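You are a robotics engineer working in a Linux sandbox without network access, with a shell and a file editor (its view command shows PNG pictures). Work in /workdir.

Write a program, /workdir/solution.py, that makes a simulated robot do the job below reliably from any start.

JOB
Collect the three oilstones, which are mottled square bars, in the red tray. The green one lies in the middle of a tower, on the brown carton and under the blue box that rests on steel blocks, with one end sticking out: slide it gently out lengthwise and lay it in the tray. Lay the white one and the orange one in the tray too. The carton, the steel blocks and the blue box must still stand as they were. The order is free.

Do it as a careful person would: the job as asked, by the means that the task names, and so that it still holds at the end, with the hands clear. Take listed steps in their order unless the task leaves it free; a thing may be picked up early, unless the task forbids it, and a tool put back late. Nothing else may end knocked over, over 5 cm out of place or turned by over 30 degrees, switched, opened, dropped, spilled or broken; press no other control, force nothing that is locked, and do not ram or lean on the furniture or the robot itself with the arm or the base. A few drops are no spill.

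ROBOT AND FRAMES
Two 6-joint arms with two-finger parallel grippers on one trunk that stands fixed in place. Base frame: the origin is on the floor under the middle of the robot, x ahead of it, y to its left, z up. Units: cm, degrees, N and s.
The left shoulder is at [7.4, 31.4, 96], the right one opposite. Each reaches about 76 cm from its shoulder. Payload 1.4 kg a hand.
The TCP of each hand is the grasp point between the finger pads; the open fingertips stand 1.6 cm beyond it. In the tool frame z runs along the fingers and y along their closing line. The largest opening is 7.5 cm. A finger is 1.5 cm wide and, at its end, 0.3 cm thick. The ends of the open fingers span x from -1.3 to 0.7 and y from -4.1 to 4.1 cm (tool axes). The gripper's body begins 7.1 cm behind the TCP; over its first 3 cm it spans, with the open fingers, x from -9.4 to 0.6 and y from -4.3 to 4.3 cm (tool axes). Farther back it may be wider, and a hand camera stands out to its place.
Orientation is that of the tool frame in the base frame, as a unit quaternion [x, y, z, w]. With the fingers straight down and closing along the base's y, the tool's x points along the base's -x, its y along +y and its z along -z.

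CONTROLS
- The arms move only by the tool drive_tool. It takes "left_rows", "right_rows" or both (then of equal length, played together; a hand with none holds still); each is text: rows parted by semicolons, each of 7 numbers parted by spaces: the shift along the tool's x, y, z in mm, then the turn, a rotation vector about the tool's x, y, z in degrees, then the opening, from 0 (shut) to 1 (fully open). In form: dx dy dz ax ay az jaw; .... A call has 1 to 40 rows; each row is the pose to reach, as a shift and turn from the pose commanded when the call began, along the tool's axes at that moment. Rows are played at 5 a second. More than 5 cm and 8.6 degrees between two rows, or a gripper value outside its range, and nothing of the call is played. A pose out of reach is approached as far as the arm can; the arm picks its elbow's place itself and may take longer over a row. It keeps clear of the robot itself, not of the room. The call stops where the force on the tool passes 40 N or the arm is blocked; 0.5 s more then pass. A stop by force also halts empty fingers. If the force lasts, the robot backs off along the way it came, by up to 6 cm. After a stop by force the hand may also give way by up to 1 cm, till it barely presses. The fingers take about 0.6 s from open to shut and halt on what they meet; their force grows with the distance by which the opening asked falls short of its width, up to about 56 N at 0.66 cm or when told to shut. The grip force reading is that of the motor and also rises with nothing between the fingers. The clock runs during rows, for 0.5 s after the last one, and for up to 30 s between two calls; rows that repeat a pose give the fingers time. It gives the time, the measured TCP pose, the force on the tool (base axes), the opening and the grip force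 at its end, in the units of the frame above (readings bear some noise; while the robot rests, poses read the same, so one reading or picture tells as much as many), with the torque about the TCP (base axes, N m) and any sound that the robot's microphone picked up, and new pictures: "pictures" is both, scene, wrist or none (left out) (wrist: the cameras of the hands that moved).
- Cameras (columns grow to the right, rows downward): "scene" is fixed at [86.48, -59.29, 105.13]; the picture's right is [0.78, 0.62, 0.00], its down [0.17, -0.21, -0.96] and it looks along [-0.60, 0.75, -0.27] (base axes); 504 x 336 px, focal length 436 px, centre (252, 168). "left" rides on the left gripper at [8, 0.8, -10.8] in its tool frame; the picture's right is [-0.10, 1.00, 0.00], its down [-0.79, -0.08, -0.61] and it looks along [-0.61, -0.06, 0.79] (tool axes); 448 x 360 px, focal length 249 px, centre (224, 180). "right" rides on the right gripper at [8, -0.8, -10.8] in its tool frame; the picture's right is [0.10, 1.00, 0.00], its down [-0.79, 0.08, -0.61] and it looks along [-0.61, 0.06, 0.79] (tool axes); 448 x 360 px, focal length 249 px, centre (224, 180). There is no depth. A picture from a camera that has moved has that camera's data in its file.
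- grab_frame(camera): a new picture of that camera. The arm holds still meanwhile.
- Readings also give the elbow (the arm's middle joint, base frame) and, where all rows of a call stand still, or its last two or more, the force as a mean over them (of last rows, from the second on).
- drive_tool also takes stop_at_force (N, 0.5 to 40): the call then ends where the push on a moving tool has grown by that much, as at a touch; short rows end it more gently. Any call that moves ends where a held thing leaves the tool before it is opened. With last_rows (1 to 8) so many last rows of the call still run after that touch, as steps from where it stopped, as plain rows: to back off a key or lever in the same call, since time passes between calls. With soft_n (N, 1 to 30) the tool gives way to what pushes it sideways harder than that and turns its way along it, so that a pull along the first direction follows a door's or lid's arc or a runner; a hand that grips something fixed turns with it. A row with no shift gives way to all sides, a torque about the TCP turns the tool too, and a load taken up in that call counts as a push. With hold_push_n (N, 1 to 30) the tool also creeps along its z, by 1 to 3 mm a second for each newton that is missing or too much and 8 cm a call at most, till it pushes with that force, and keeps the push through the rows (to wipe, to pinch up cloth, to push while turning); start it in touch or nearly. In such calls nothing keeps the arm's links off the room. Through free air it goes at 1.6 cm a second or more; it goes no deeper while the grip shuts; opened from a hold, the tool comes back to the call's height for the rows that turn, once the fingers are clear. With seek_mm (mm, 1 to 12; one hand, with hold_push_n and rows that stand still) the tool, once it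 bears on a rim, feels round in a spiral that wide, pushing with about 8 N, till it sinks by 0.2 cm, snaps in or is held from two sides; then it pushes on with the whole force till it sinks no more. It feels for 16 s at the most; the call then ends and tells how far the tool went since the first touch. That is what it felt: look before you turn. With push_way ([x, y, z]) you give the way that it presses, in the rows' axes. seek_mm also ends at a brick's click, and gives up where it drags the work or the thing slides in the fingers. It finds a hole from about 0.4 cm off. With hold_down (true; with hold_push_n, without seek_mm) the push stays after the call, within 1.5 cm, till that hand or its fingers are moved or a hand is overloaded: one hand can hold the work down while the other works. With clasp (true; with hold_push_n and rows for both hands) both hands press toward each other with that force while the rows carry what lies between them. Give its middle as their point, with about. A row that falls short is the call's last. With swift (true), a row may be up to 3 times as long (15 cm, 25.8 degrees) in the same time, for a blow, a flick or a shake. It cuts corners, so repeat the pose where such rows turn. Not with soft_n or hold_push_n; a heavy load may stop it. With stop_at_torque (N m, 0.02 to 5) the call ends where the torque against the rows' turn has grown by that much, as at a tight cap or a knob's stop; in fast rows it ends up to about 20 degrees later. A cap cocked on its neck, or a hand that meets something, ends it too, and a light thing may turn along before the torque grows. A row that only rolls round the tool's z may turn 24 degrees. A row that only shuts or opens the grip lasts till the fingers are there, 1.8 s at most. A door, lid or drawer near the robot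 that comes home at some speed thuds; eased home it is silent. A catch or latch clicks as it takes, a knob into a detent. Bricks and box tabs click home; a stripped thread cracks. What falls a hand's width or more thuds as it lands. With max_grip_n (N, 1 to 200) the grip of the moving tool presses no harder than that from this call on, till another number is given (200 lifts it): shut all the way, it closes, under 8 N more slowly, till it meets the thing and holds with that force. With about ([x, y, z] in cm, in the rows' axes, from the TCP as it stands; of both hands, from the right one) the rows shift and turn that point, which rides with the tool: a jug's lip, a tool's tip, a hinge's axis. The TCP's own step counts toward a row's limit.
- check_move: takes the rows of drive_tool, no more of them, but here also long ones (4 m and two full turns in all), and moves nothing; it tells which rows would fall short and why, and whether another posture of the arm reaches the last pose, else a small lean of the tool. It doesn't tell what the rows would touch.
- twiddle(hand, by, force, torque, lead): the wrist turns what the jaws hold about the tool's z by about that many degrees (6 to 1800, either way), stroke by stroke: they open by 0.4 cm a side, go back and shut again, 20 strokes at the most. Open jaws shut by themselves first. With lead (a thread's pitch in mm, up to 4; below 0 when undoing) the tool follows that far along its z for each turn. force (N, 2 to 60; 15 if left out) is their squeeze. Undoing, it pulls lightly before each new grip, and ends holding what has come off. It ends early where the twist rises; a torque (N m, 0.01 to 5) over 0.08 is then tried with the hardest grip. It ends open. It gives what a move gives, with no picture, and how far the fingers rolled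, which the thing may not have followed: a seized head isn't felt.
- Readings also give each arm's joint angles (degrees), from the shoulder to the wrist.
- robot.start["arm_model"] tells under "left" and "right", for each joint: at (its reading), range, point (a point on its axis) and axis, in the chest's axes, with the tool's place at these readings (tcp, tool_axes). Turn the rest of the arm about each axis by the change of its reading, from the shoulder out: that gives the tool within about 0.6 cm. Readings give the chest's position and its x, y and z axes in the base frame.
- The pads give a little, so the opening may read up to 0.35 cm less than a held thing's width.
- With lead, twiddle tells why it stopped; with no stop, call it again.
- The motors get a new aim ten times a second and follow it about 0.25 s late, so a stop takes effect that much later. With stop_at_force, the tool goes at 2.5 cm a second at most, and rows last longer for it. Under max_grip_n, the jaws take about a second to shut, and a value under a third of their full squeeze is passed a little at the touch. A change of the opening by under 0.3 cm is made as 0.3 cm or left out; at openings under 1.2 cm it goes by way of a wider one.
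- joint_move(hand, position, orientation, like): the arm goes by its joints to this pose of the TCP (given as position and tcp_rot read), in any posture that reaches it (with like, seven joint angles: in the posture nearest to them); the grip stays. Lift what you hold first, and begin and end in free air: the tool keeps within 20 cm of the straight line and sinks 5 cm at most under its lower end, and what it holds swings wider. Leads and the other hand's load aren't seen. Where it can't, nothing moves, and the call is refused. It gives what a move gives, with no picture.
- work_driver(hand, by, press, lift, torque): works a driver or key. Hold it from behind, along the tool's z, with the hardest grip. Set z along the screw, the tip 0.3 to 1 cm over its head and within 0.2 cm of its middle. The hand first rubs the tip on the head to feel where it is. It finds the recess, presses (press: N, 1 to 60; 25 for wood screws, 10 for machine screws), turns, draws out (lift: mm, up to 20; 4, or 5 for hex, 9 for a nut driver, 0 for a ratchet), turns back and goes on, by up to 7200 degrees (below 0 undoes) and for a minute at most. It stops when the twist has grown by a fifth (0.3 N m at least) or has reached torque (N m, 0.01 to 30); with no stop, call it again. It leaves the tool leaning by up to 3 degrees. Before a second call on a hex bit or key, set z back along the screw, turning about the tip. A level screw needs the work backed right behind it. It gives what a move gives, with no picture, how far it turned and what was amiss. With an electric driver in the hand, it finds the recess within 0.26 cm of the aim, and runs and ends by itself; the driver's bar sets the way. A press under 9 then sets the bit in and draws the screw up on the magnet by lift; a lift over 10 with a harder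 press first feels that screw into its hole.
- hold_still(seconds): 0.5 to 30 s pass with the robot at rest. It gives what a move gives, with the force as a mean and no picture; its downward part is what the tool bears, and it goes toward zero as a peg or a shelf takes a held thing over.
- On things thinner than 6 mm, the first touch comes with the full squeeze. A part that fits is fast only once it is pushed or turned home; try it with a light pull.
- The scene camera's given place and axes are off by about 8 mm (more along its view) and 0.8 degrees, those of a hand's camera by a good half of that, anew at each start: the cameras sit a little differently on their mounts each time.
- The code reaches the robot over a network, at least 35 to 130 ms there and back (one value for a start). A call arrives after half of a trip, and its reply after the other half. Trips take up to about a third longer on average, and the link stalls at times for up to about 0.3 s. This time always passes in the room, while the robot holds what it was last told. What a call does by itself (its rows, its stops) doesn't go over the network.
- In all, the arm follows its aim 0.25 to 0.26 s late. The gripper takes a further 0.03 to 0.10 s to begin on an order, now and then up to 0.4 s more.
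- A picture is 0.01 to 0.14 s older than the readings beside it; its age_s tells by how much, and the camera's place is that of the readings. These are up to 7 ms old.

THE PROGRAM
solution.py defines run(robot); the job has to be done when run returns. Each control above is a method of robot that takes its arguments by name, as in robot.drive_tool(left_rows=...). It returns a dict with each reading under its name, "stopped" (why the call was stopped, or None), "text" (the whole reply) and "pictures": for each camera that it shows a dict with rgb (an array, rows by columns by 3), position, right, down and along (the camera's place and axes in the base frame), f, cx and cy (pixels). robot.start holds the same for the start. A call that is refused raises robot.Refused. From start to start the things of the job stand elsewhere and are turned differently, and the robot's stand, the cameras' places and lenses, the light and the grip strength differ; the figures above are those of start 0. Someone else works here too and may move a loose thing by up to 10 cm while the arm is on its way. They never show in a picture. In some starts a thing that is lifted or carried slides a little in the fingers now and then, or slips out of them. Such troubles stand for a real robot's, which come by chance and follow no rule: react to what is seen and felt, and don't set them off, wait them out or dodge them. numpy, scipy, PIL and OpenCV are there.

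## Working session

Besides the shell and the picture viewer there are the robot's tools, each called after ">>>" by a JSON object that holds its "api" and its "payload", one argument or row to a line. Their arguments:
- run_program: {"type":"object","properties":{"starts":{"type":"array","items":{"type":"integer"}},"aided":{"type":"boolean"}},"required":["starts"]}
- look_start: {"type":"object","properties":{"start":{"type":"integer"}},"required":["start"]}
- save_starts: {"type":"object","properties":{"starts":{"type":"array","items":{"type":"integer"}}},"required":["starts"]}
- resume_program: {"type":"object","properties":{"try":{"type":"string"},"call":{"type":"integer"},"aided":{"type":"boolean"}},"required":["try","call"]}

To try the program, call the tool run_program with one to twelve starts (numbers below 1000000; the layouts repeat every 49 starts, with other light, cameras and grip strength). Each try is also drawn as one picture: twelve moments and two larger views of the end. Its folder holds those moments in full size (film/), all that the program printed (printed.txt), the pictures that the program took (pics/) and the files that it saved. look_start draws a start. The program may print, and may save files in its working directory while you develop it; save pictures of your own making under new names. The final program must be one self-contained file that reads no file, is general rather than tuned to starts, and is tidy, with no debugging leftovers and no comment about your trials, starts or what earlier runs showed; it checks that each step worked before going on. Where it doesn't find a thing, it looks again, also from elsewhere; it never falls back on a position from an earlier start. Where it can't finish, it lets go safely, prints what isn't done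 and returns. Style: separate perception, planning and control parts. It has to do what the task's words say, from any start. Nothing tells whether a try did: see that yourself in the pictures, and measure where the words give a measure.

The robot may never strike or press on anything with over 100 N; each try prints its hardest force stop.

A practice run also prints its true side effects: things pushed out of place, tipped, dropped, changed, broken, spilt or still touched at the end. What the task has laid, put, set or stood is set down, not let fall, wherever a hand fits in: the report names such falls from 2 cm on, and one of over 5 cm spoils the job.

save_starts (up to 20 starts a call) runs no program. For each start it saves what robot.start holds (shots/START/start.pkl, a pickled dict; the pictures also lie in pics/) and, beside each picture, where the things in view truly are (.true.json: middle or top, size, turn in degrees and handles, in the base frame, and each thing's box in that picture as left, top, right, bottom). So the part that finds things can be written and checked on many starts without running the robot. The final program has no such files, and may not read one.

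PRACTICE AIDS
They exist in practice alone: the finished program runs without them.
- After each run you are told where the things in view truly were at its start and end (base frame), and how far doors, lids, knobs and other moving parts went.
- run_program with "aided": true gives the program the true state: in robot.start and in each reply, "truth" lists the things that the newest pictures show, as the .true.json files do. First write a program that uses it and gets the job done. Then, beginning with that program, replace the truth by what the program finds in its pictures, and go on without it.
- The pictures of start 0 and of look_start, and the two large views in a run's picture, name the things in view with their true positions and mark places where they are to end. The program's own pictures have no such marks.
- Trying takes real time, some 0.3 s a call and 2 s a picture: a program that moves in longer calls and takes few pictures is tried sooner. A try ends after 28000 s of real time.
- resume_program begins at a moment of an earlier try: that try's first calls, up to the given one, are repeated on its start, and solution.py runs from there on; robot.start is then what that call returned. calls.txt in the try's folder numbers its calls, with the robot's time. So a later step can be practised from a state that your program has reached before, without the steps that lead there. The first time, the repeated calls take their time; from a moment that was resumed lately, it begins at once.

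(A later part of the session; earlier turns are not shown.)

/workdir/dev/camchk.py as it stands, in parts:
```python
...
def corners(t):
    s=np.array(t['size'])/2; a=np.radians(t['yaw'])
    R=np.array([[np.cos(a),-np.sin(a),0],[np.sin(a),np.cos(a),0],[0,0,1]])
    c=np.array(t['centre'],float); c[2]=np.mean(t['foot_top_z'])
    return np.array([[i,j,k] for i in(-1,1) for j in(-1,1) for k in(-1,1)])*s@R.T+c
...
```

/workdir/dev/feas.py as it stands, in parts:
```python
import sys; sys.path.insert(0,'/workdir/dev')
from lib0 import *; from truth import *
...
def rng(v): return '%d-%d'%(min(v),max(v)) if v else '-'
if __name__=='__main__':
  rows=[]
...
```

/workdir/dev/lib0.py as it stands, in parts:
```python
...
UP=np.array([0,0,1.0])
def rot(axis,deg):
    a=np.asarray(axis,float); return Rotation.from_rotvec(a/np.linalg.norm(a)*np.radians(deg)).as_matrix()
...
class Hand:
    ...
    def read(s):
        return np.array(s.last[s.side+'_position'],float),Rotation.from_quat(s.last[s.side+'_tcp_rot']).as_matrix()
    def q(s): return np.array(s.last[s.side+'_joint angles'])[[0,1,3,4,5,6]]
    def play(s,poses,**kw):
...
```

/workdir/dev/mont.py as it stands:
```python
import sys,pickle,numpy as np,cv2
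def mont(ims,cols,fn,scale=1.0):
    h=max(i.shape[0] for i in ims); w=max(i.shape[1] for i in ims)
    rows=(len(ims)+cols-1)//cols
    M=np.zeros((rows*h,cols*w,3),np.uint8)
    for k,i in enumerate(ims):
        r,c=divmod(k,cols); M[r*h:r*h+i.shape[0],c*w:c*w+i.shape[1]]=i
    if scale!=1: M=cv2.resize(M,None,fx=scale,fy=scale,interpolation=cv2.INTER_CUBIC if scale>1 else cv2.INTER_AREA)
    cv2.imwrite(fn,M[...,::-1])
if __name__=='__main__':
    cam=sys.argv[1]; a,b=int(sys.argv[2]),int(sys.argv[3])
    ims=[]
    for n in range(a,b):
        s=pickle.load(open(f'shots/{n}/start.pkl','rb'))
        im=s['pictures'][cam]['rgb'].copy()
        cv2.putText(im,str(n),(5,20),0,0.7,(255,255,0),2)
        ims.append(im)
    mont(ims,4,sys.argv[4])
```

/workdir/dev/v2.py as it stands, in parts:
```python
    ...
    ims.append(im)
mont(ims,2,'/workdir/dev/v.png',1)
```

>>> {"api": "run_program", "payload": {
  "starts": [2,19,31,13],
  "aided": true
}}

```text
start 2: the program ran to its end; ended at 93 s after 67 calls; force stops 0; side effects: none; picture: runs/006_start2/film.png
truly, at the start (base frame, cm): oilstone middle [49.1, 25.9, 82.2], turned -90.0 degrees; reject tray top [46.9, -9.0, 71.5], turned -19.0 degrees; oilstone middle [46.8, 10.7, 72.2], turned 132.0 degrees; oilstone middle [49.6, -24.5, 72.2], turned 170.0 degrees; spares box middle [44.1, 32.0, 88.0], turned -90.0 degrees; steel block blank middle [44.1, 32.0, 84.0], turned -90.0 degrees; reject tray middle [46.9, -9.0, 72.2], turned -19.0 degrees; steel block blank middle [44.1, 32.0, 82.0], turned -90.0 degrees; steel block blank middle [53.1, 32.0, 84.0], turned -90.0 degrees; steel block blank middle [53.1, 32.0, 82.0], turned -90.0 degrees; carton middle [48.6, 30.0, 76.0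], turned -85.0 degrees
truly, at the end (base frame, cm): oilstone middle [49.1, 25.9, 82.2], turned -90.0 degrees; reject tray top [46.9, -9.0, 71.5], turned -19.0 degrees; oilstone middle [46.8, 10.7, 72.2], turned 132.0 degrees; oilstone middle [42.2, -24.2, 72.2], turned 171.0 degrees; spares box middle [44.1, 32.0, 88.0], turned -90.0 degrees; steel block blank middle [44.1, 32.0, 84.0], turned -90.0 degrees; steel block blank middle [44.1, 32.0, 82.0], turned -90.0 degrees; steel block blank middle [53.1, 32.0, 84.0], turned -90.0 degrees; steel block blank middle [53.1, 32.0, 82.0], turned -90.0 degrees; carton middle [48.6, 30.0, 76.0], turned -85.0 degrees
.6 82.2 62.1 88.9 85.5] F [5.0, 3.2, 2.7]
stone14 right cmd [ 49.6  -24.5   86.25] err [0.07 0.3  0.41] [ 0.28 -0.71 -0.1 ] q [ 5.9 52.  55.2 72.1 89.8 16. ] F [-3.3, 0.0, -0.4]
stone8 right cmd [ 49.6  -24.5   80.25] err [0.36 0.3  0.63] [ 0.37 -1.07 -0.1 ] q [ 5.9 55.  62.9 61.  89.7 16. ] F [-5.3, -0.4, 2.5]
stone4 right cmd [ 49.6  -24.5   76.75] err [0.36 0.29 0.69] [ 0.39 -0.84 -0.1 ] q [ 5.9 58.1 65.2 55.9 89.8 15.9] F [2.2, 1.1, 1.4]
stone14 right cmd [ 46.65 -23.98  86.25] err [-0.02 -0.05 -0.39] [0.14 0.54 0.04] q [  9.7  23.6 105.   28.2  98.   18.1] F [3.6, -0.9, -0.2]
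stone8 right cmd [ 46.65 -23.98  80.25] err [ 0.16 -0.03  0.5 ] [ 0.3  -0.53 -0.03] q [  9.7  28.8 110.7  16.3  98.   18.1] F [-0.9, -0.7, 1.7]
stone4 right cmd [ 46.65 -23.98  76.75] err [0.25 0.08 0.52] [ 0.27 -0.53  0.08] q [  9.8  33.7 112.6   9.4  98.   18.1] F [0.7, -0.8, 2.5]
tray right cmd [46.9 -9.  79.5] err [0.31 0.05 0.65] [ 0.06 -0.84 -0.37] q [26.2 50.  73.2 46.  90.2  9.5] F [-2.6, -1.5, 1.0]
tray right cmd [46.9 -9.  79.5] err [0.22 0.11 0.73] [ 0.46 -0.29 -0.33] q [ 28.5  32.6 110.4   1.4  90.7 -11.2] F [-1.3, -0.4, 2.4]
over left cmd [50.38 19.09 96.19] err [-0.05  0.12  0.31] [-0.06 -0.12 -0.31] q [ 8.1 43.3 48.3 84.3 89.6 75.9] F [-13.2, 2.3, -4.6]
over left cmd [35.16 14.4  96.09] err [ 0.04 -0.02 -0.12] [-0.04  0.76  0.59] q [ 34.6   1.5 108.8  50.   92.  -45.2] F [4.3, -1.9, 2.2]
over left cmd [32.04 15.24 97.39] err [ 0.18 -0.12  0.  ] [ 0.33 -0.14 -0.48] q [ 19.3 -11.7 120.2  52.   86.7  89.3] F [-0.9, 0.4, -1.4]
over left cmd [ 33.12   8.5  101.57] err [-0.03  0.07 -0.02] [-0.21  0.05  0.63] q [38.7  1.3 96.5 55.5 90.2 -1.8] F [-5.9, 3.8, -5.0]
over left cmd [ 40.    15.96 102.69] err [-0.02 -0.05 -0.04] [ 0.17 -0.3  -0.14] q [14.6  2.9 94.7 60.2 87.2 75.9] F [0.3, -0.9, -0.1]
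over left cmd [ 37.96   3.82 100.01] err [-0.15  0.08  0.18] [-0.19  0.33  0.33] q [ 45.9   8.7  95.2  47.   93.1 -59.6] F [-2.3, 2.9, -0.4]
tray left cmd [46.9 -9.  79.5] err [ 0.04 -0.28  0.89] [-0.42 -0.79 -0.14] q [ 45.6  52.2  74.7  17.4  91.3 -19.2] F [-0.6, -0.6, 2.5]
tower10 left cmd [47.54 16.4  91.11] err [ 0.   -0.15 -0.41] [0.36 0.58 0.11] q [ 26.8  36.7  74.3  63.   99.  -63.2] F [5.7, -3.2, 0.4]
tower10 left cmd [48.06 18.4  88.16] err [ 0.08 -0.06 -0.08] [0.37 0.09 0.01] q [ 24.1  36.5  80.7  55.9  99.  -66. ] F [2.8, -2.0, 0.9]
tower10 left cmd [48.41 19.4  86.19] err [ 0.15 -0.14  0.55] [ 0.13 -0.65  0.03] q [ 22.8  36.6  83.9  51.7  98.8 -67.3] F [0.9, -1.2, 1.4]

start 19: the program ran to its end; ended at 94 s after 67 calls; force stops 0; side effects: none; picture: runs/006_start19/film.png
truly, at the start (base frame, cm): oilstone middle [58.1, 25.9, 82.2], turned -90.0 degrees; reject tray top [58.6, 0.8, 71.5], turned 96.0 degrees; oilstone middle [40.0, -0.8, 72.2], turned 176.0 degrees; oilstone middle [49.7, -24.6, 72.2], turned -52.0 degrees; spares box middle [53.1, 32.0, 88.0], turned -90.0 degrees; steel block blank middle [53.1, 32.0, 84.0], turned -90.0 degrees; steel block blank middle [53.1, 32.0, 82.0], turned -90.0 degrees; steel block blank middle [62.1, 32.0, 84.0], turned -90.0 degrees; steel block blank middle [62.1, 32.0, 82.0], turned -90.0 degrees; carton middle [57.6, 30.0, 76.0], turned -85.0 degrees
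truly, at the end (base frame, cm): oilstone middle [58.1, 25.9, 82.2], turned -90.0 degrees; reject tray top [58.6, 0.8, 71.5], turned 96.0 degrees; oilstone middle [40.0, -0.8, 72.2], turned 176.0 degrees; oilstone middle [49.7, -24.6, 72.2], turned -52.0 degrees; spares box middle [53.1, 32.0, 88.0], turned -90.0 degrees; steel block blank middle [53.1, 32.0, 84.0], turned -90.0 degrees; steel block blank middle [53.1, 32.0, 82.0], turned -90.0 degrees; steel block blank middle [62.1, 32.0, 84.0], turned -90.0 degrees; carton middle [57.6, 30.0, 76.0], turned -85.0 degrees; steel block blank middle [62.1, 32.0, 82.0], turned -90.0 degrees
.5 50.6 71.2 57.6 90.3 53.9] F [1.7, 0.1, 2.0]
stone4 right cmd [ 49.7  -24.6   76.75] err [0.24 0.05 0.56] [-0.3  -0.62  0.66] q [ 2.6 54.  73.4 52.  90.3 53.9] F [-4.9, 0.5, 2.5]
stone14 right cmd [ 47.85 -22.24  86.25] err [ 0.01 -0.05 -0.35] [ 0.45  0.89 -0.12] q [ 13.9  32.7  89.7  47.6 112.1  63.9] F [5.6, 0.8, 0.4]
stone8 right cmd [ 47.85 -22.24  80.25] err [0.14 0.02 0.53] [ 0.65 -0.23  0.05] q [ 14.   36.6  96.   36.1 112.1  63.9] F [0.4, 0.0, 1.7]
stone4 right cmd [ 47.85 -22.24  76.75] err [0.21 0.03 0.58] [ 0.75 -0.28  0.07] q [ 14.   40.7  98.1  30.  112.1  64. ] F [1.6, 1.0, 1.6]
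tray right cmd [58.6  0.8 79.5] err [ 0.31 -0.32  0.93] [ 0.38 -0.25 -0.92] q [ 32.1  64.   51.9  28.7  91.4 -25.2] F [0.9, 0.0, 3.6]
over left cmd [ 42.51  15.45 102.75] err [-0.48  0.06  0.02] [0.28 0.44 0.03] q [15.3  7.6 89.  58.1 87.3 57.7] F [-4.6, 2.6, -3.5]
over left cmd [36.11  5.8  96.6 ] err [-0.17 -0.28  0.54] [-0.82 -0.33  0.39] q [34.  12.2 94.4 52.  88.  42.8] F [-2.2, 2.3, -0.5]
over left cmd [ 46.25   9.43 102.42] err [-0.17  0.08  0.09] [-0.05 -0.36 -0.59] q [ 20.9  25.1  66.2  73.7  88.4 100.2] F [-6.5, 2.7, -3.2]
over left cmd [49.07 18.2  96.78] err [ 0.02 -0.18 -0.37] [-0.13  0.62 -0.03] q [ 20.3  22.1  84.2  48.5  91.8 -46. ] F [8.5, -4.2, 2.1]
over left cmd [ 44.36  18.71 103.13] err [ 0.07 -0.13 -0.76] [ 0.55  0.62 -0.47] q [11.1 14.6 79.9 63.2 88.1 47.9] F [-3.5, -0.5, -5.2]
over left cmd [ 47.65  18.58 100.93] err [-0.21 -0.1   0.23] [-0.57 -0.41  0.43] q [ 17.2  30.9  57.4  74.3  90.2 -15.5] F [-6.9, 2.6, -3.6]
stone14 left cmd [40.   -0.8  86.25] err [0.11 0.   0.28] [-0.13 -0.34 -0.13] q [39.  56.8 46.7 76.1 90.1 34.8] F [6.6, -5.1, 0.3]
stone8 left cmd [40.   -0.8  80.25] err [ 0.25 -0.07  0.89] [-0.49 -0.79 -0.24] q [39.  58.4 55.9 64.8 90.1 34.8] F [-3.3, 2.7, 1.9]
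stone4 left cmd [40.   -0.8  76.75] err [ 0.33 -0.17  0.77] [-0.49 -0.79 -0.13] q [39.  61.5 58.4 59.3 90.1 34.8] F [-0.1, -1.0, 2.1]
stone14 left cmd [37.01 -0.59 86.25] err [ 0.03 -0.02 -0.55] [ 0.27  0.73 -0.29] q [ 47.2  31.1  93.3  37.5 106.4  40.3] F [7.5, -6.7, -0.1]
stone8 left cmd [37.01 -0.59 80.25] err [ 0.15 -0.3   0.39] [-0.59 -0.07 -0.24] q [ 47.3  35.6  99.   26.1 106.5  40.4] F [-0.4, 0.9, 3.8]
stone4 left cmd [37.01 -0.59 76.75] err [ 0.14 -0.36  0.54] [-0.62 -0.19 -0.13] q [ 47.4  39.7 101.   19.9 106.5  40.5] F [1.0, -0.7, 2.6]
tray left cmd [58.6  0.8 79.5] err [ 0.31 -0.1   1.13] [-0.45 -0.63  0.38] q [27.7 62.1 54.9 27.2 89.4 15.1] F [5.7, -3.7, 1.2]

start 31: the program ran to its end; ended at 95 s after 56 calls; force stops 0; side effects: none; picture: runs/006_start31/film.png
truly, at the start (base frame, cm): oilstone middle [62.9, 30.9, 82.2], turned -90.0 degrees; reject tray top [54.8, -9.1, 71.5], turned -126.0 degrees; oilstone middle [43.9, 11.9, 72.2], turned -89.0 degrees; oilstone middle [61.0, -28.4, 72.2], turned 0.0 degrees; spares box middle [57.9, 37.0, 88.0], turned -90.0 degrees; reject tray middle [54.8, -9.1, 72.2], turned -126.0 degrees; steel block blank middle [57.9, 37.0, 82.0], turned -90.0 degrees; carton middle [62.4, 35.0, 76.0], turned -85.0 degrees; steel block blank middle [66.9, 37.0, 84.0], turned -90.0 degrees
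truly, at the end (base frame, cm): oilstone middle [62.9, 30.9, 82.2], turned -90.0 degrees; reject tray top [54.8, -9.1, 71.5], turned -126.0 degrees; oilstone middle [43.9, 11.9, 72.2], turned -89.0 degrees; oilstone middle [61.0, -28.4, 72.2], turned 0.0 degrees; spares box middle [57.9, 37.0, 88.0], turned -90.0 degrees; steel block blank middle [57.9, 37.0, 82.0], turned -90.0 degrees
 66.1  88.  100.6] F [-10.5, -4.0, -5.7]
over right cmd [ 48.45 -22.37 102.66] err [-0.21  0.25 -0.33] [0.38 0.61 0.41] q [ 16.1  13.3  84.5  52.1  92.4 -52. ] F [6.4, 2.8, 3.7]
over right cmd [ 49.6  -14.16 103.38] err [-0.01  0.06  0.15] [-0.09 -0.49  0.47] q [14.2 35.  47.4 83.3 88.7 85. ] F [-1.7, 0.0, -0.5]
stone14 right cmd [ 58.   -28.4   86.25] err [0.05 0.17 0.83] [ 0.34 -0.65  0.07] q [ 1.9 45.1 67.7 41.4 90.5  1.9] F [2.5, 1.4, 3.3]
stone8 right cmd [ 58.   -28.4   80.25] err [0.19 0.01 0.86] [ 0.27 -0.77 -0.17] q [ 1.8 49.3 74.2 30.8 90.5  1.8] F [-0.4, 0.6, 2.2]
stone4 right cmd [ 58.   -28.4   76.75] err [0.19 0.04 0.83] [ 0.25 -0.77 -0.06] q [ 1.8 52.6 76.7 25.  90.6  1.9] F [0.7, -0.3, 2.4]
stone14 right cmd [ 57.   -28.4   86.25] err [-0.04 -0.01 -0.49] [ 0.25  0.74 -0.03] q [ 2.  33.2 96.2 11.4 91.1  1.7] F [6.8, -0.4, -0.8]
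stone8 right cmd [ 57.   -28.4   80.25] err [0.24 0.04 0.49] [ 0.25 -0.35 -0.03] q [  2.   38.8 100.4   0.5  91.1   1.7] F [-0.3, 0.5, 2.0]
stone4 right cmd [ 57.   -28.4   76.75] err [0.28 0.04 0.64] [ 0.25 -0.35 -0.03] q [  2.   43.4 101.7  -5.5  91.1   1.7] F [-1.6, 0.2, 1.8]
tray right cmd [54.8 -9.1 79.5] err [0.07 0.16 0.76] [ 0.53 -0.38 -0.09] q [ 25.   45.1  88.1  11.3  90.9 -17.4] F [0.4, 0.0, 2.0]
over left cmd [ 44.02  18.58 101.47] err [-0.38  0.31  0.03] [0.29 0.4  0.29] q [12.1  8.2 90.6 52.6 88.  33. ] F [-5.0, 2.2, -3.2]
over left cmd [41.34  7.11 97.75] err [ 0.07 -0.07  0.55] [-0.89 -0.44  0.6 ] q [ 39.7  13.9  92.1  53.9  92.1 -92. ] F [-1.8, 0.5, 0.4]
over left cmd [ 49.49  19.08 102.45] err [-0.14 -0.1   0.23] [ 0.21 -0.46 -0.36] q [ 8.3 27.4 61.5 78.  88.9 96.5] F [-10.0, 1.2, -5.9]
over left cmd [46.91 12.04 96.48] err [-0.13  0.07  0.2 ] [-0.18  0.41  0.37] q [ 24.8  28.1  72.6  57.5  90.2 -10.3] F [-1.0, 0.7, -0.7]
over left cmd [ 43.82  19.04 100.83] err [-0.   -0.04 -0.23] [ 0.59  0.56 -0.39] q [ 9.   5.1 98.2 49.1 86.9 67.5] F [3.9, -1.3, 2.6]
over left cmd [46.36  9.45 99.45] err [-0.1   0.09  0.18] [-0.49 -0.13  0.28] q [ 31.7  26.7  69.4  62.3  91.5 -49. ] F [-5.2, 4.0, -2.0]
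stone14 left cmd [43.9  11.9  86.25] err [ 0.01 -0.07  0.47] [ 0.01 -0.65 -0.6 ] q [ 20.1  32.1  89.3  58.1  90.3 110.5] F [1.1, -0.4, 1.7]
stone8 left cmd [43.9  11.9  80.25] err [ 0.12 -0.07  0.53] [ 0.01 -0.81 -0.51] q [ 20.   37.3  95.3  46.6  90.3 110.5] F [1.0, -0.6, 0.6]
stone4 left cmd [43.9  11.9  76.75] err [ 0.13 -0.09  0.67] [ 0.01 -0.81 -0.51] q [ 20.1  41.2  97.3  40.7  90.3 110.6] F [-1.2, -0.1, 2.6]

start 13: the program ran to its end; ended at 73 s after 55 calls; force stops 0; side effects: none; picture: runs/006_start13/film.png
truly, at the start (base frame, cm): oilstone middle [67.1, 30.9, 82.2], turned -90.0 degrees; reject tray top [69.4, -7.4, 71.5], turned -107.0 degrees; oilstone middle [43.4, 13.5, 72.2], turned 116.0 degrees; oilstone middle [64.3, -32.0, 72.2], turned 170.0 degrees; spares box middle [62.1, 37.0, 88.0], turned -90.0 degrees; steel block blank middle [62.1, 37.0, 84.0], turned -90.0 degrees; steel block blank middle [62.1, 37.0, 82.0], turned -90.0 degrees; reject tray middle [69.4, -7.4, 72.2], turned -107.0 degrees; carton middle [66.6, 35.0, 76.0], turned -85.0 degrees; steel block blank middle [71.1, 37.0, 84.0], turned -90.0 degrees; steel block blank middle [71.1, 37.0, 82.0], turned -90.0 degrees
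truly, at the end (base frame, cm): oilstone middle [67.1, 30.9, 82.2], turned -90.0 degrees; reject tray top [69.4, -7.4, 71.5], turned -107.0 degrees; oilstone middle [43.4, 13.5, 72.2], turned 116.0 degrees; oilstone middle [64.3, -32.0, 72.2], turned 170.0 degrees; spares box middle [62.1, 37.0, 88.0], turned -90.0 degrees; steel block blank middle [62.1, 37.0, 84.0], turned -90.0 degrees; steel block blank middle [62.1, 37.0, 82.0], turned -90.0 degrees
 70.2 60.2 88.9 31.7] F [7.7, 5.2, 3.1]
over right cmd [ 50.76 -24.64  97.65] err [ 0.03  0.24 -0.33] [ 0.15  0.85 -0.15] q [ 13.9  14.8  96.2  39.2  93.4 -78.7] F [-1.0, 0.9, -1.1]
over right cmd [43.29  0.22 98.04] err [ 0.15 -0.26  0.32] [-0.16 -0.49  0.25] q [35.2 40.9 48.5 72.4 89.1 37.1] F [-7.6, -5.9, -4.6]
over right cmd [ 51.51 -12.72 100.88] err [ 0.13 -0.02 -0.96] [-0.56  1.09  0.38] q [16.6 40.7 45.9 73.2 88.6 45.3] F [-4.6, -0.2, -4.2]
stone14 right cmd [ 61.35 -31.48  86.25] err [0.09 0.21 0.8 ] [ 0.33 -0.42 -0.14] q [-0.9 56.3 47.6 51.  93.6  8.5] F [4.2, 0.3, 1.4]
stone8 right cmd [ 61.35 -31.48  80.25] err [0.25 0.25 0.87] [ 0.29 -0.89 -0.14] q [-0.9 58.4 57.2 38.8 93.6  8.5] F [7.3, -0.3, 0.4]
stone4 right cmd [ 61.35 -31.48  76.75] err [0.28 0.22 0.91] [ 0.3  -0.78 -0.14] q [-0.9 61.2 59.9 33.4 93.6  8.5] F [-0.3, 0.4, 2.4]
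stone14 right cmd [ 60.36 -31.31  86.25] err [-0.02 -0.02 -0.67] [ 0.5   0.9  -0.22] q [-0.2 40.7 83.9 16.9 96.1  8.1] F [8.1, -0.4, -0.6]
stone8 right cmd [ 60.36 -31.31  80.25] err [ 0.38 -0.05  0.6 ] [ 0.45 -0.22 -0.34] q [-0.2 45.4 87.9  6.9 96.1  8.1] F [-1.2, -0.2, 1.6]
stone4 right cmd [ 60.36 -31.31  76.75] err [ 0.32 -0.04  0.7 ] [ 0.5  -0.33 -0.19] q [-0.2 49.4 89.6  1.2 96.1  8.1] F [-0.8, -0.1, 2.5]
over left cmd [49.68 15.56 98.75] err [-0.11  0.25  0.25] [ 0.36 -0.02 -0.11] q [11.9 24.  76.3 61.3 88.3 91.5] F [4.8, 0.1, 1.4]
over left cmd [45.79  8.95 97.15] err [ 0.04  0.14 -0.51] [0.21 0.85 0.44] q [23.8 22.9 82.3 48.4 88.2 34.4] F [0.5, 0.0, -0.8]
over left cmd [ 35.51  19.93 102.33] err [ 0.24 -0.23  0.13] [-0.13 -0.47 -0.15] q [ 15.5  -6.4 102.3  56.6  88.4  20. ] F [0.1, 0.3, -0.8]
over left cmd [35.06  4.77 98.84] err [-0.11  0.12  0.09] [-0.46 -0.13  0.26] q [ 42.4  19.   79.8  64.9  90.3 -11.6] F [-5.7, 6.4, -4.5]
over left cmd [55.23 18.47 96.42] err [-0.14 -0.06  0.47] [ 0.54 -0.69 -0.5 ] q [ 7.9 26.1 81.9 39.2 87.4 66.3] F [-3.6, -0.1, 0.7]
over left cmd [ 38.8   13.87 101.65] err [ 0.12  0.   -0.39] [-0.18  0.43  0.46] q [ 30.1  14.6  80.5  69.   90.9 -31.4] F [-1.5, 1.3, -2.0]
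tower90 left cmd [58.1  21.4  82.25] err [-0.09  0.09  0.34] [-0.15  0.21  0.04] q [ 25.8  66.6 107.5 -83.8 135.8 -89.6] F [-4.4, 1.4, 5.7]
tower90 left cmd [61.1  23.4  82.25] err [-0.16 -0.07  0.49] [-0.51 -0.73 -0.01] q [ 22.   68.4 101.8 -80.9 132.  -89.7] F [-4.7, 1.2, 4.7]
tower90 left cmd [63.1  24.4  82.25] err [-0.12 -0.13  0.55] [-0.51 -0.73 -0.01] q [ 19.9  69.8  97.1 -77.6 129.9 -89.8] F [-2.3, -0.2, 1.7]
```

```bash
cd /workdir; cat > dev/v3.py <<'E'
import sys; sys.path.insert(0,'/workdir/dev')
import pickle,glob
from mont import *
ims=[]
for d,tags in [(a.split(':')[0],a.split(':')[1].split(',')) for a in sys.argv[1:]]:
    log,_=pickle.load(open(f'/workdir/runs/{d}/log.pkl','rb'))
    for k,l in enumerate(log):
        if any(l[0].startswith(t) for t in tags):
            im=l[3]['rgb'].copy(); cv2.putText(im,f'{d[4:]} {k} {l[0]} {l[1]}',(5,15),0,0.5,(255,255,0),1); ims.append(im)
mont(ims[:20],4,'/workdir/dev/v.png',1)
E
python3 dev/v3.py 006_start2:tower,tray 006_start13:tower 006_start19:stone8,stone4 006_start31:stone4
```

```text
(no output)
```

View /workdir/dev/v.png

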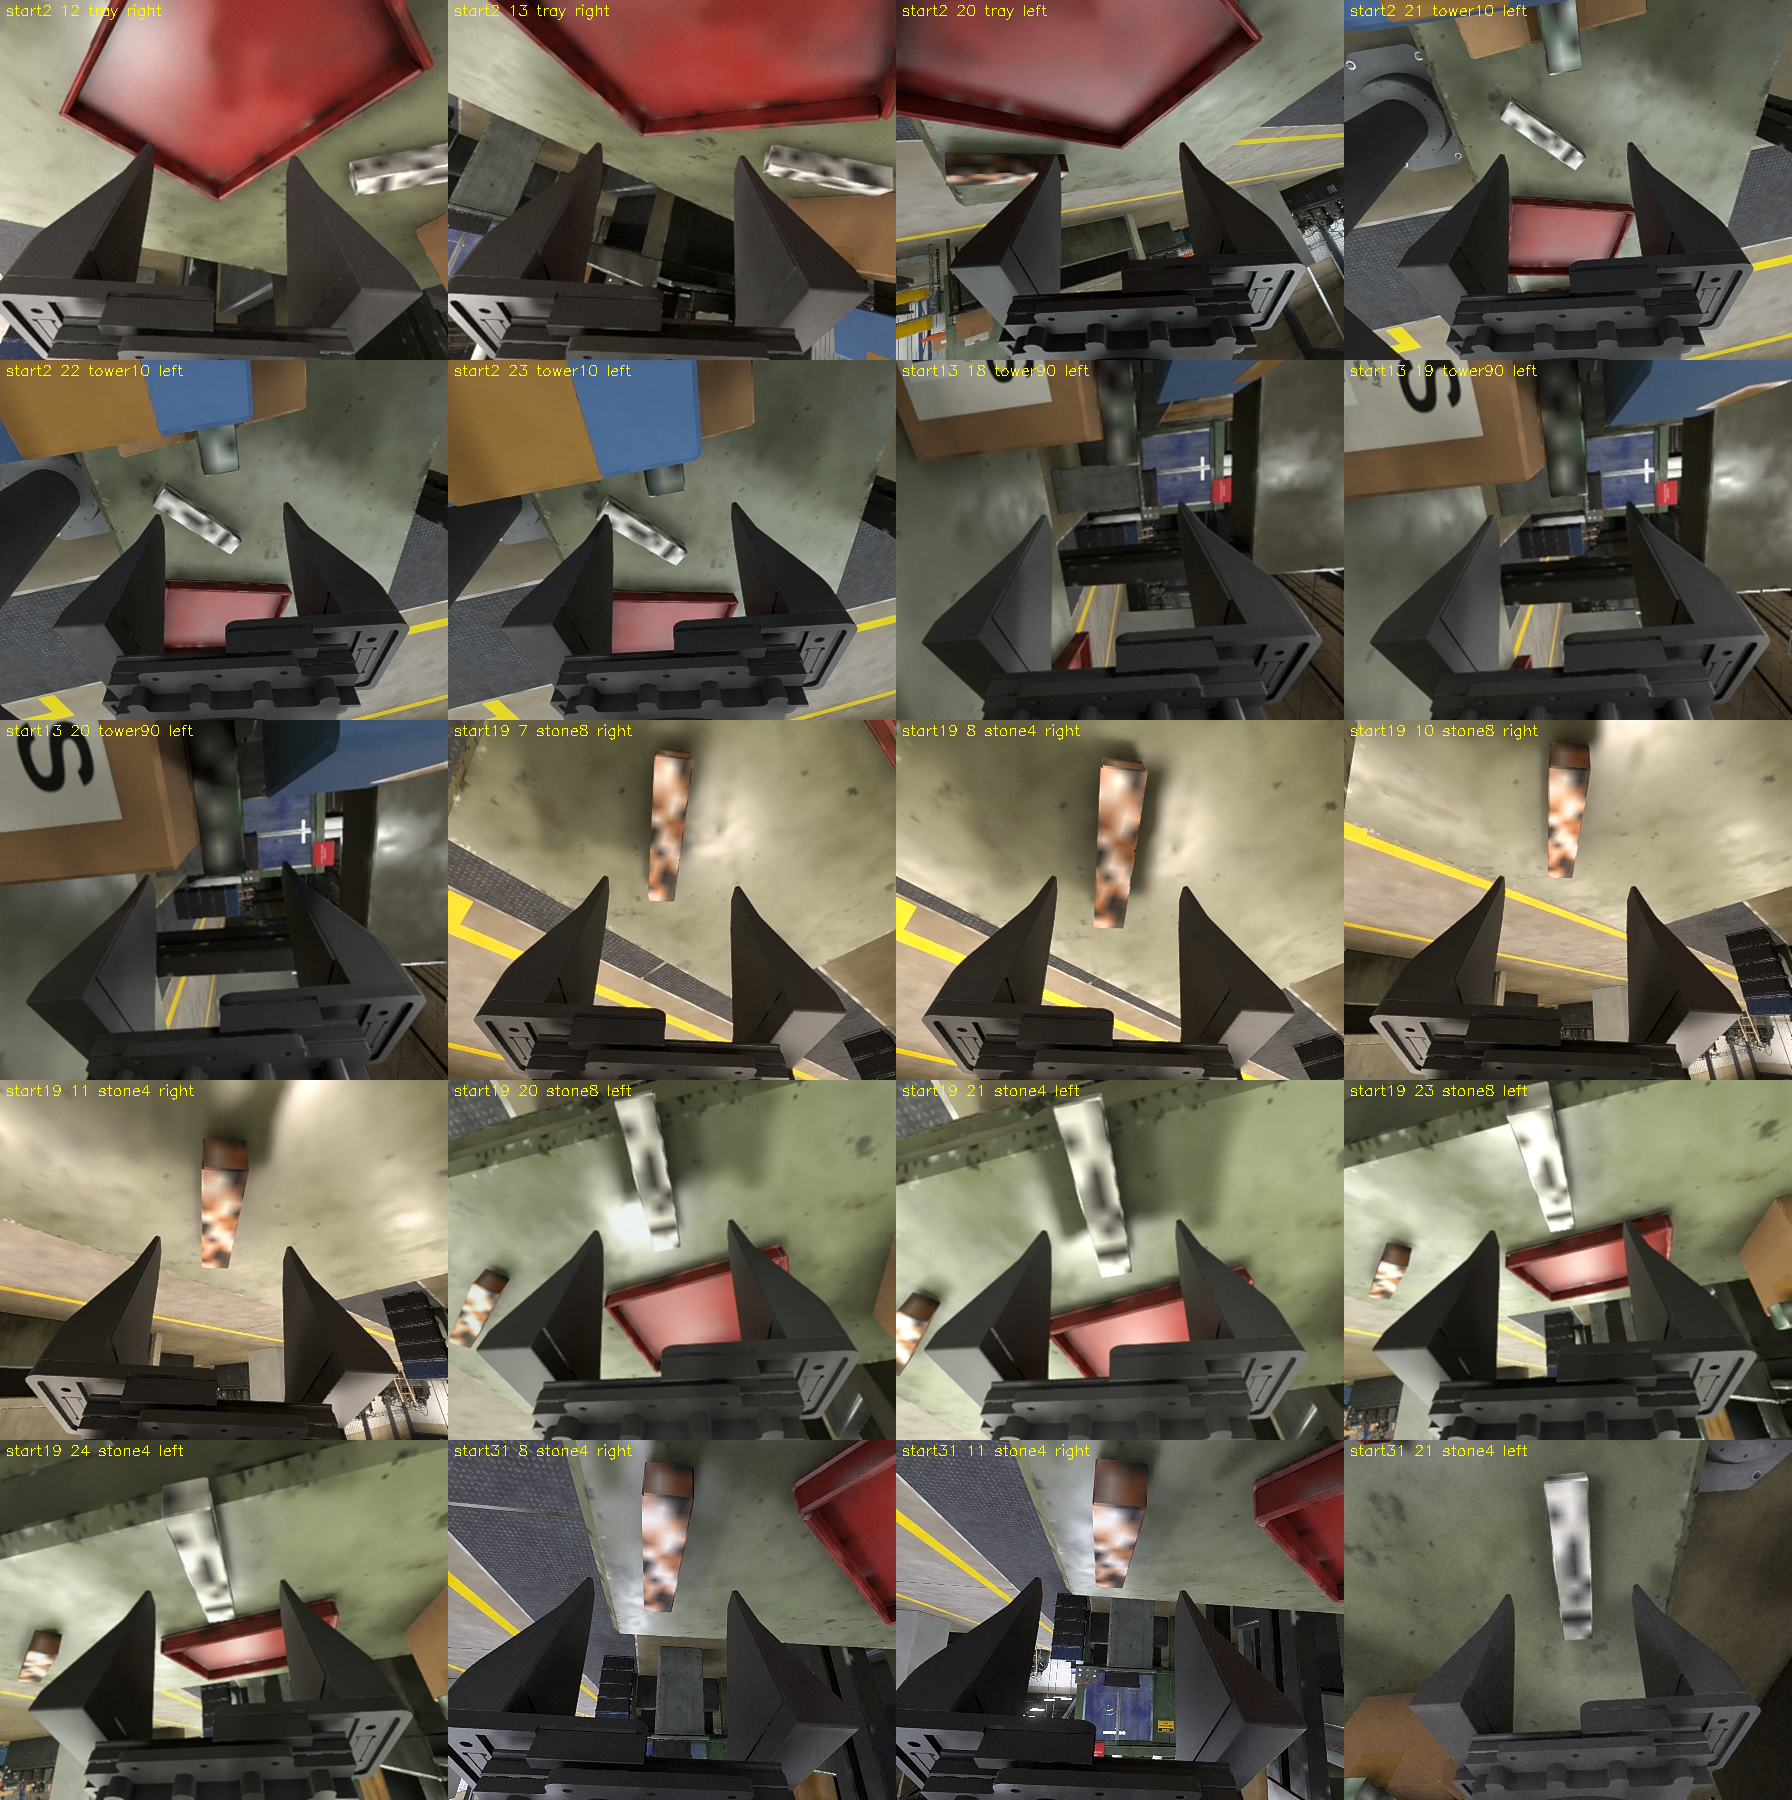

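```bash
cd /workdir; cat > dev/fit0.py <<'E'
import sys; sys.path.insert(0,'/workdir/dev')
from lib0 import *
import cv2
SG=np.array([[i,j,k] for i in(-1,1) for j in(-1,1) for k in(-1,1)],float)
class Box:
    def __init__(s,kind,c,size,yaw): s.kind,s.c,s.h,s.R=kind,np.array(c,float),np.array(size,float)/2,rot(UP,yaw)
    def edges(s,eye):
        e=s.R.T@(eye-s.c); out=[]
        for ax in range(3):
            i,j=[k for k in range(3) if k!=ax]
            for a in(-1,1):
                for b in(-1,1):
                    va,vb=a*e[i]>s.h[i],b*e[j]>s.h[j]
                    if va or vb:
                        m=np.zeros(3); m[i],m[j]=a*s.h[i],b*s.h[j]; d=np.zeros(3); d[ax]=s.h[ax]
                        out.append((s.c+s.R@(m-d),s.c+s.R@(m+d),va!=vb))
        return out
    def hides(s,eye,P,grow=-0.05):
        o=s.R.T@(eye-s.c); d=(P-eye)@s.R; d=np.where(abs(d)<1e-9,1e-9,d); h=s.h+grow
        t1,t2=(-h-o)/d,(h-o)/d; a=np.minimum(t1,t2).max(1); b=np.maximum(t1,t2).min(1)
        return (a<b)&(a<0.999)&(b>0)
def world(T):
    B=[]
    for t in T:
        if 'centre' not in t: continue
        c=np.r_[t['centre'][:2],np.mean(t['foot_top_z'])]
        B.append(Box({'oilstone':'stone','reject tray':'tray','spares box':'box','carton':'carton','steel block blank':'steel'}[t['name']],c,t['size'],t['yaw']))
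    return B
def maps(rgb):
    f=cv2.GaussianBlur(rgb.astype('f'),(0,0),0.7)+8; L=np.log(f)
    rg,gb=L[...,0]-L[...,1],L[...,1]-L[...,2]
    sg=lambda x:1/(1+np.exp(-np.clip(x,-30,30)))
    return dict(log=L,tray=sg((rg-0.6*np.maximum(gb,0)-0.2)/0.07),box=sg((-rg-gb-0.3)/0.1),carton=sg((np.minimum(rg,gb)-0.17)/0.06))
def gripmask(side,shape):
    m=np.zeros(shape[:2],'u1')
    for poly in ([(135,135),(175,135),(180,250),(260,250),(270,135),(310,135),(448,260),(448,360),(0,360),(0,260)],): cv2.fillPoly(m,[np.array(poly)],1)
    return m
def proj(P,c,R,pic):
    q=(P-c)@R; return q[:,:2]/np.maximum(q[:,2:],0.5)*pic['f']+[pic['cx'],pic['cy']],q[:,2]
def samples(B,c,R,pic,mask,step=5):
    out=[]
    for bi,b in enumerate(B):
        if b.kind=='steel': continue
        for p0,p1,sil in b.edges(c):
            if not sil: continue
            u,z=proj(np.array([p0,p1]),c,R,pic)
            n=int(min(60,np.linalg.norm(u[1]-u[0])/step))
            if n<1: continue
            t=(0.06+0.88*(np.arange(n)+.5)/n)[:,None]; P=p0+(p1-p0)*t
            u,z=proj(P,c,R,pic); d=proj(P+(p1-p0)*1e-3,c,R,pic)[0]-u; d/=np.linalg.norm(d,axis=1)[:,None]+1e-12
            nn=np.c_[d[:,1],-d[:,0]]; ui=proj(P+(b.c-P)*1e-3,c,R,pic)[0]; nn*=np.sign(((u-ui)*nn).sum(1))[:,None]
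            H,W=mask.shape; k=(z>2)&(u[:,0]>3)&(u[:,0]<W-4)&(u[:,1]>3)&(u[:,1]<H-4)
            k[k]&=mask[u[k,1].astype(int),u[k,0].astype(int)]==0
            for o in B:
                if o is not b and o.kind!='tray': k&=~o.hides(c,P)
            for i in np.flatnonzero(k): out.append((P[i],u[i],nn[i],bi))
    return [np.array(x) for x in zip(*out)] if out else None
def fitcam(pic,side,tcp,B,x0=np.zeros(6),sched=(14,10,7,5,3,2,1.5,1,1,0.8)):
    M=maps(pic['rgb']); mask=gripmask(side,pic['rgb'].shape)
    c0=np.array(pic['position']); R0=Rotation.from_matrix(np.array([pic['right'],pic['down'],pic['along']]).T).as_matrix()
    def cam(x):
        Q=Rotation.from_rotvec(x[3:],degrees=True).as_matrix(); return tcp+x[:3]+Q@(c0-tcp),Q@R0
    x=x0.copy(); prior=np.diag(1/np.array([1.5]*3+[5]*3)**2)
    for sig in sched:
        c,R=cam(x); S=samples(B,c,R,pic,mask)
        if S is None: return None
        P,u,nn,bi=S; r=int(3*sig+2); t=np.arange(-r,r+.1,0.5)
        X=(u[:,None,:]+nn[:,None,:]*t[None,:,None]).astype('f')
        g=lambda im,d:cv2.remap(im,X[...,0]+d*nn[:,:1].astype('f'),X[...,1]+d*nn[:,1:].astype('f'),cv2.INTER_LINEAR,borderMode=cv2.BORDER_REPLICATE)
        E=np.linalg.norm(g(M['log'],0.75)-g(M['log'],-0.75),axis=2); E=E**2/(E**2+0.3**2)
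        for i,b in enumerate(B):
            if b.kind!='stone':
                k=bi==i; E[k]=(E*np.clip(g(M[b.kind],-2)-g(M[b.kind],2),0,1))[k]*2
            elif sig>4: E[bi==i]*=0.2
        w=E**2*np.exp(-t**2/(2*sig**2)); sw=w.sum(1)+1e-9; d=(w*t).sum(1)/sw; wt=sw/(sw+0.05)
        J=np.stack([((proj(P,*cam(x+e*1e-3),pic)[0]-u)*nn).sum(1)/1e-3 for e in np.eye(6)],1)
        wt=wt/(1+(d/sig)**2)/(sig**2+1)/3
        A=J.T@(J*wt[:,None])+prior; x=x+np.linalg.solve(A,J.T@(wt*d)-prior@x)
    return x,np.sqrt(np.diag(np.linalg.inv(A))),float((sw/(sw+0.05)*(abs(d)<1)).mean()),cam(x),u
if __name__=='__main__':
    from mont import mont
    np.set_printoptions(precision=2,suppress=True,linewidth=170)
    ims=[];res=[]
    for d in sys.argv[1:]:
        log,st=pickle.load(open(f'/workdir/runs/{d}/log.pkl','rb'))
        for k,(tag,side,last,pic,T) in enumerate(log):
            allT={(t['name'],round(t['centre'][0]/4) if t['name'][0]=='s' else 0,round(t['centre'][2]),t['centre'][1]>-10 and t['name']=='oilstone'):t for l in log[k::-1][::-1] for t in l[4] if 'centre' in t}
            B=world(allT.values()); tcp=np.array(last[side+'_position'])
            best=None
            for x0 in [np.zeros(6)]+[np.r_[0,0,0,e*s*4] for e in np.eye(3) for s in(1,-1)]:
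                r=fitcam(pic,side,tcp,B,x0)
                if r and (best is None or r[2]>best[2]): best=r
            if best is None: continue
            x,sd,sc,(c,R),u=best
            im=pic['rgb'].copy()
            for p in u: cv2.circle(im,(int(p[0]),int(p[1])),0,(0,255,255),-1)
            cv2.putText(im,f'{d[4:]} {k} {sc:.2f}',(5,15),0,0.5,(255,255,0),1); ims.append(im)
            Rt=Rotation.from_quat(last[side+'_tcp_rot']).as_matrix()
            q=np.array(last[side+'_joint angles'])[[0,1,3,4,5,6]]
            res.append((d,k,tag,side,q,x,sd,sc,tcp,Rt))
            if sd[3:].max()<1.0: print(d[4:],k,tag,side[0],'%.2f'%sc,'d',x[:3],'rot',x[3:].round(1),'tool: d',Rt.T@x[:3],'rot',(Rt.T@x[3:]).round(1),'sd %.2f %.1f'%(sd[:3].max(),sd[3:].max()),q.round().astype(int))
    pickle.dump(res,open('/workdir/dev/camres.pkl','wb'))
    mont(ims[:20],4,'/workdir/dev/v.png')
E
python3 dev/fit0.py 006_start2 006_start19
```

```text
Traceback (most recent call last):
  File "/workdir/dev/fit0.py", line 91, in <module>
    r=fitcam(pic,side,tcp,B,x0)
  File "/workdir/dev/fit0.py", line 73, in fitcam
    k=bi==i; E[k]=(E*np.clip(g(M[b.kind],-2)-g(M[b.kind],2),0,1))[k]*2
                               ~^^^^^^^^
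KeyError: 'steel'
```

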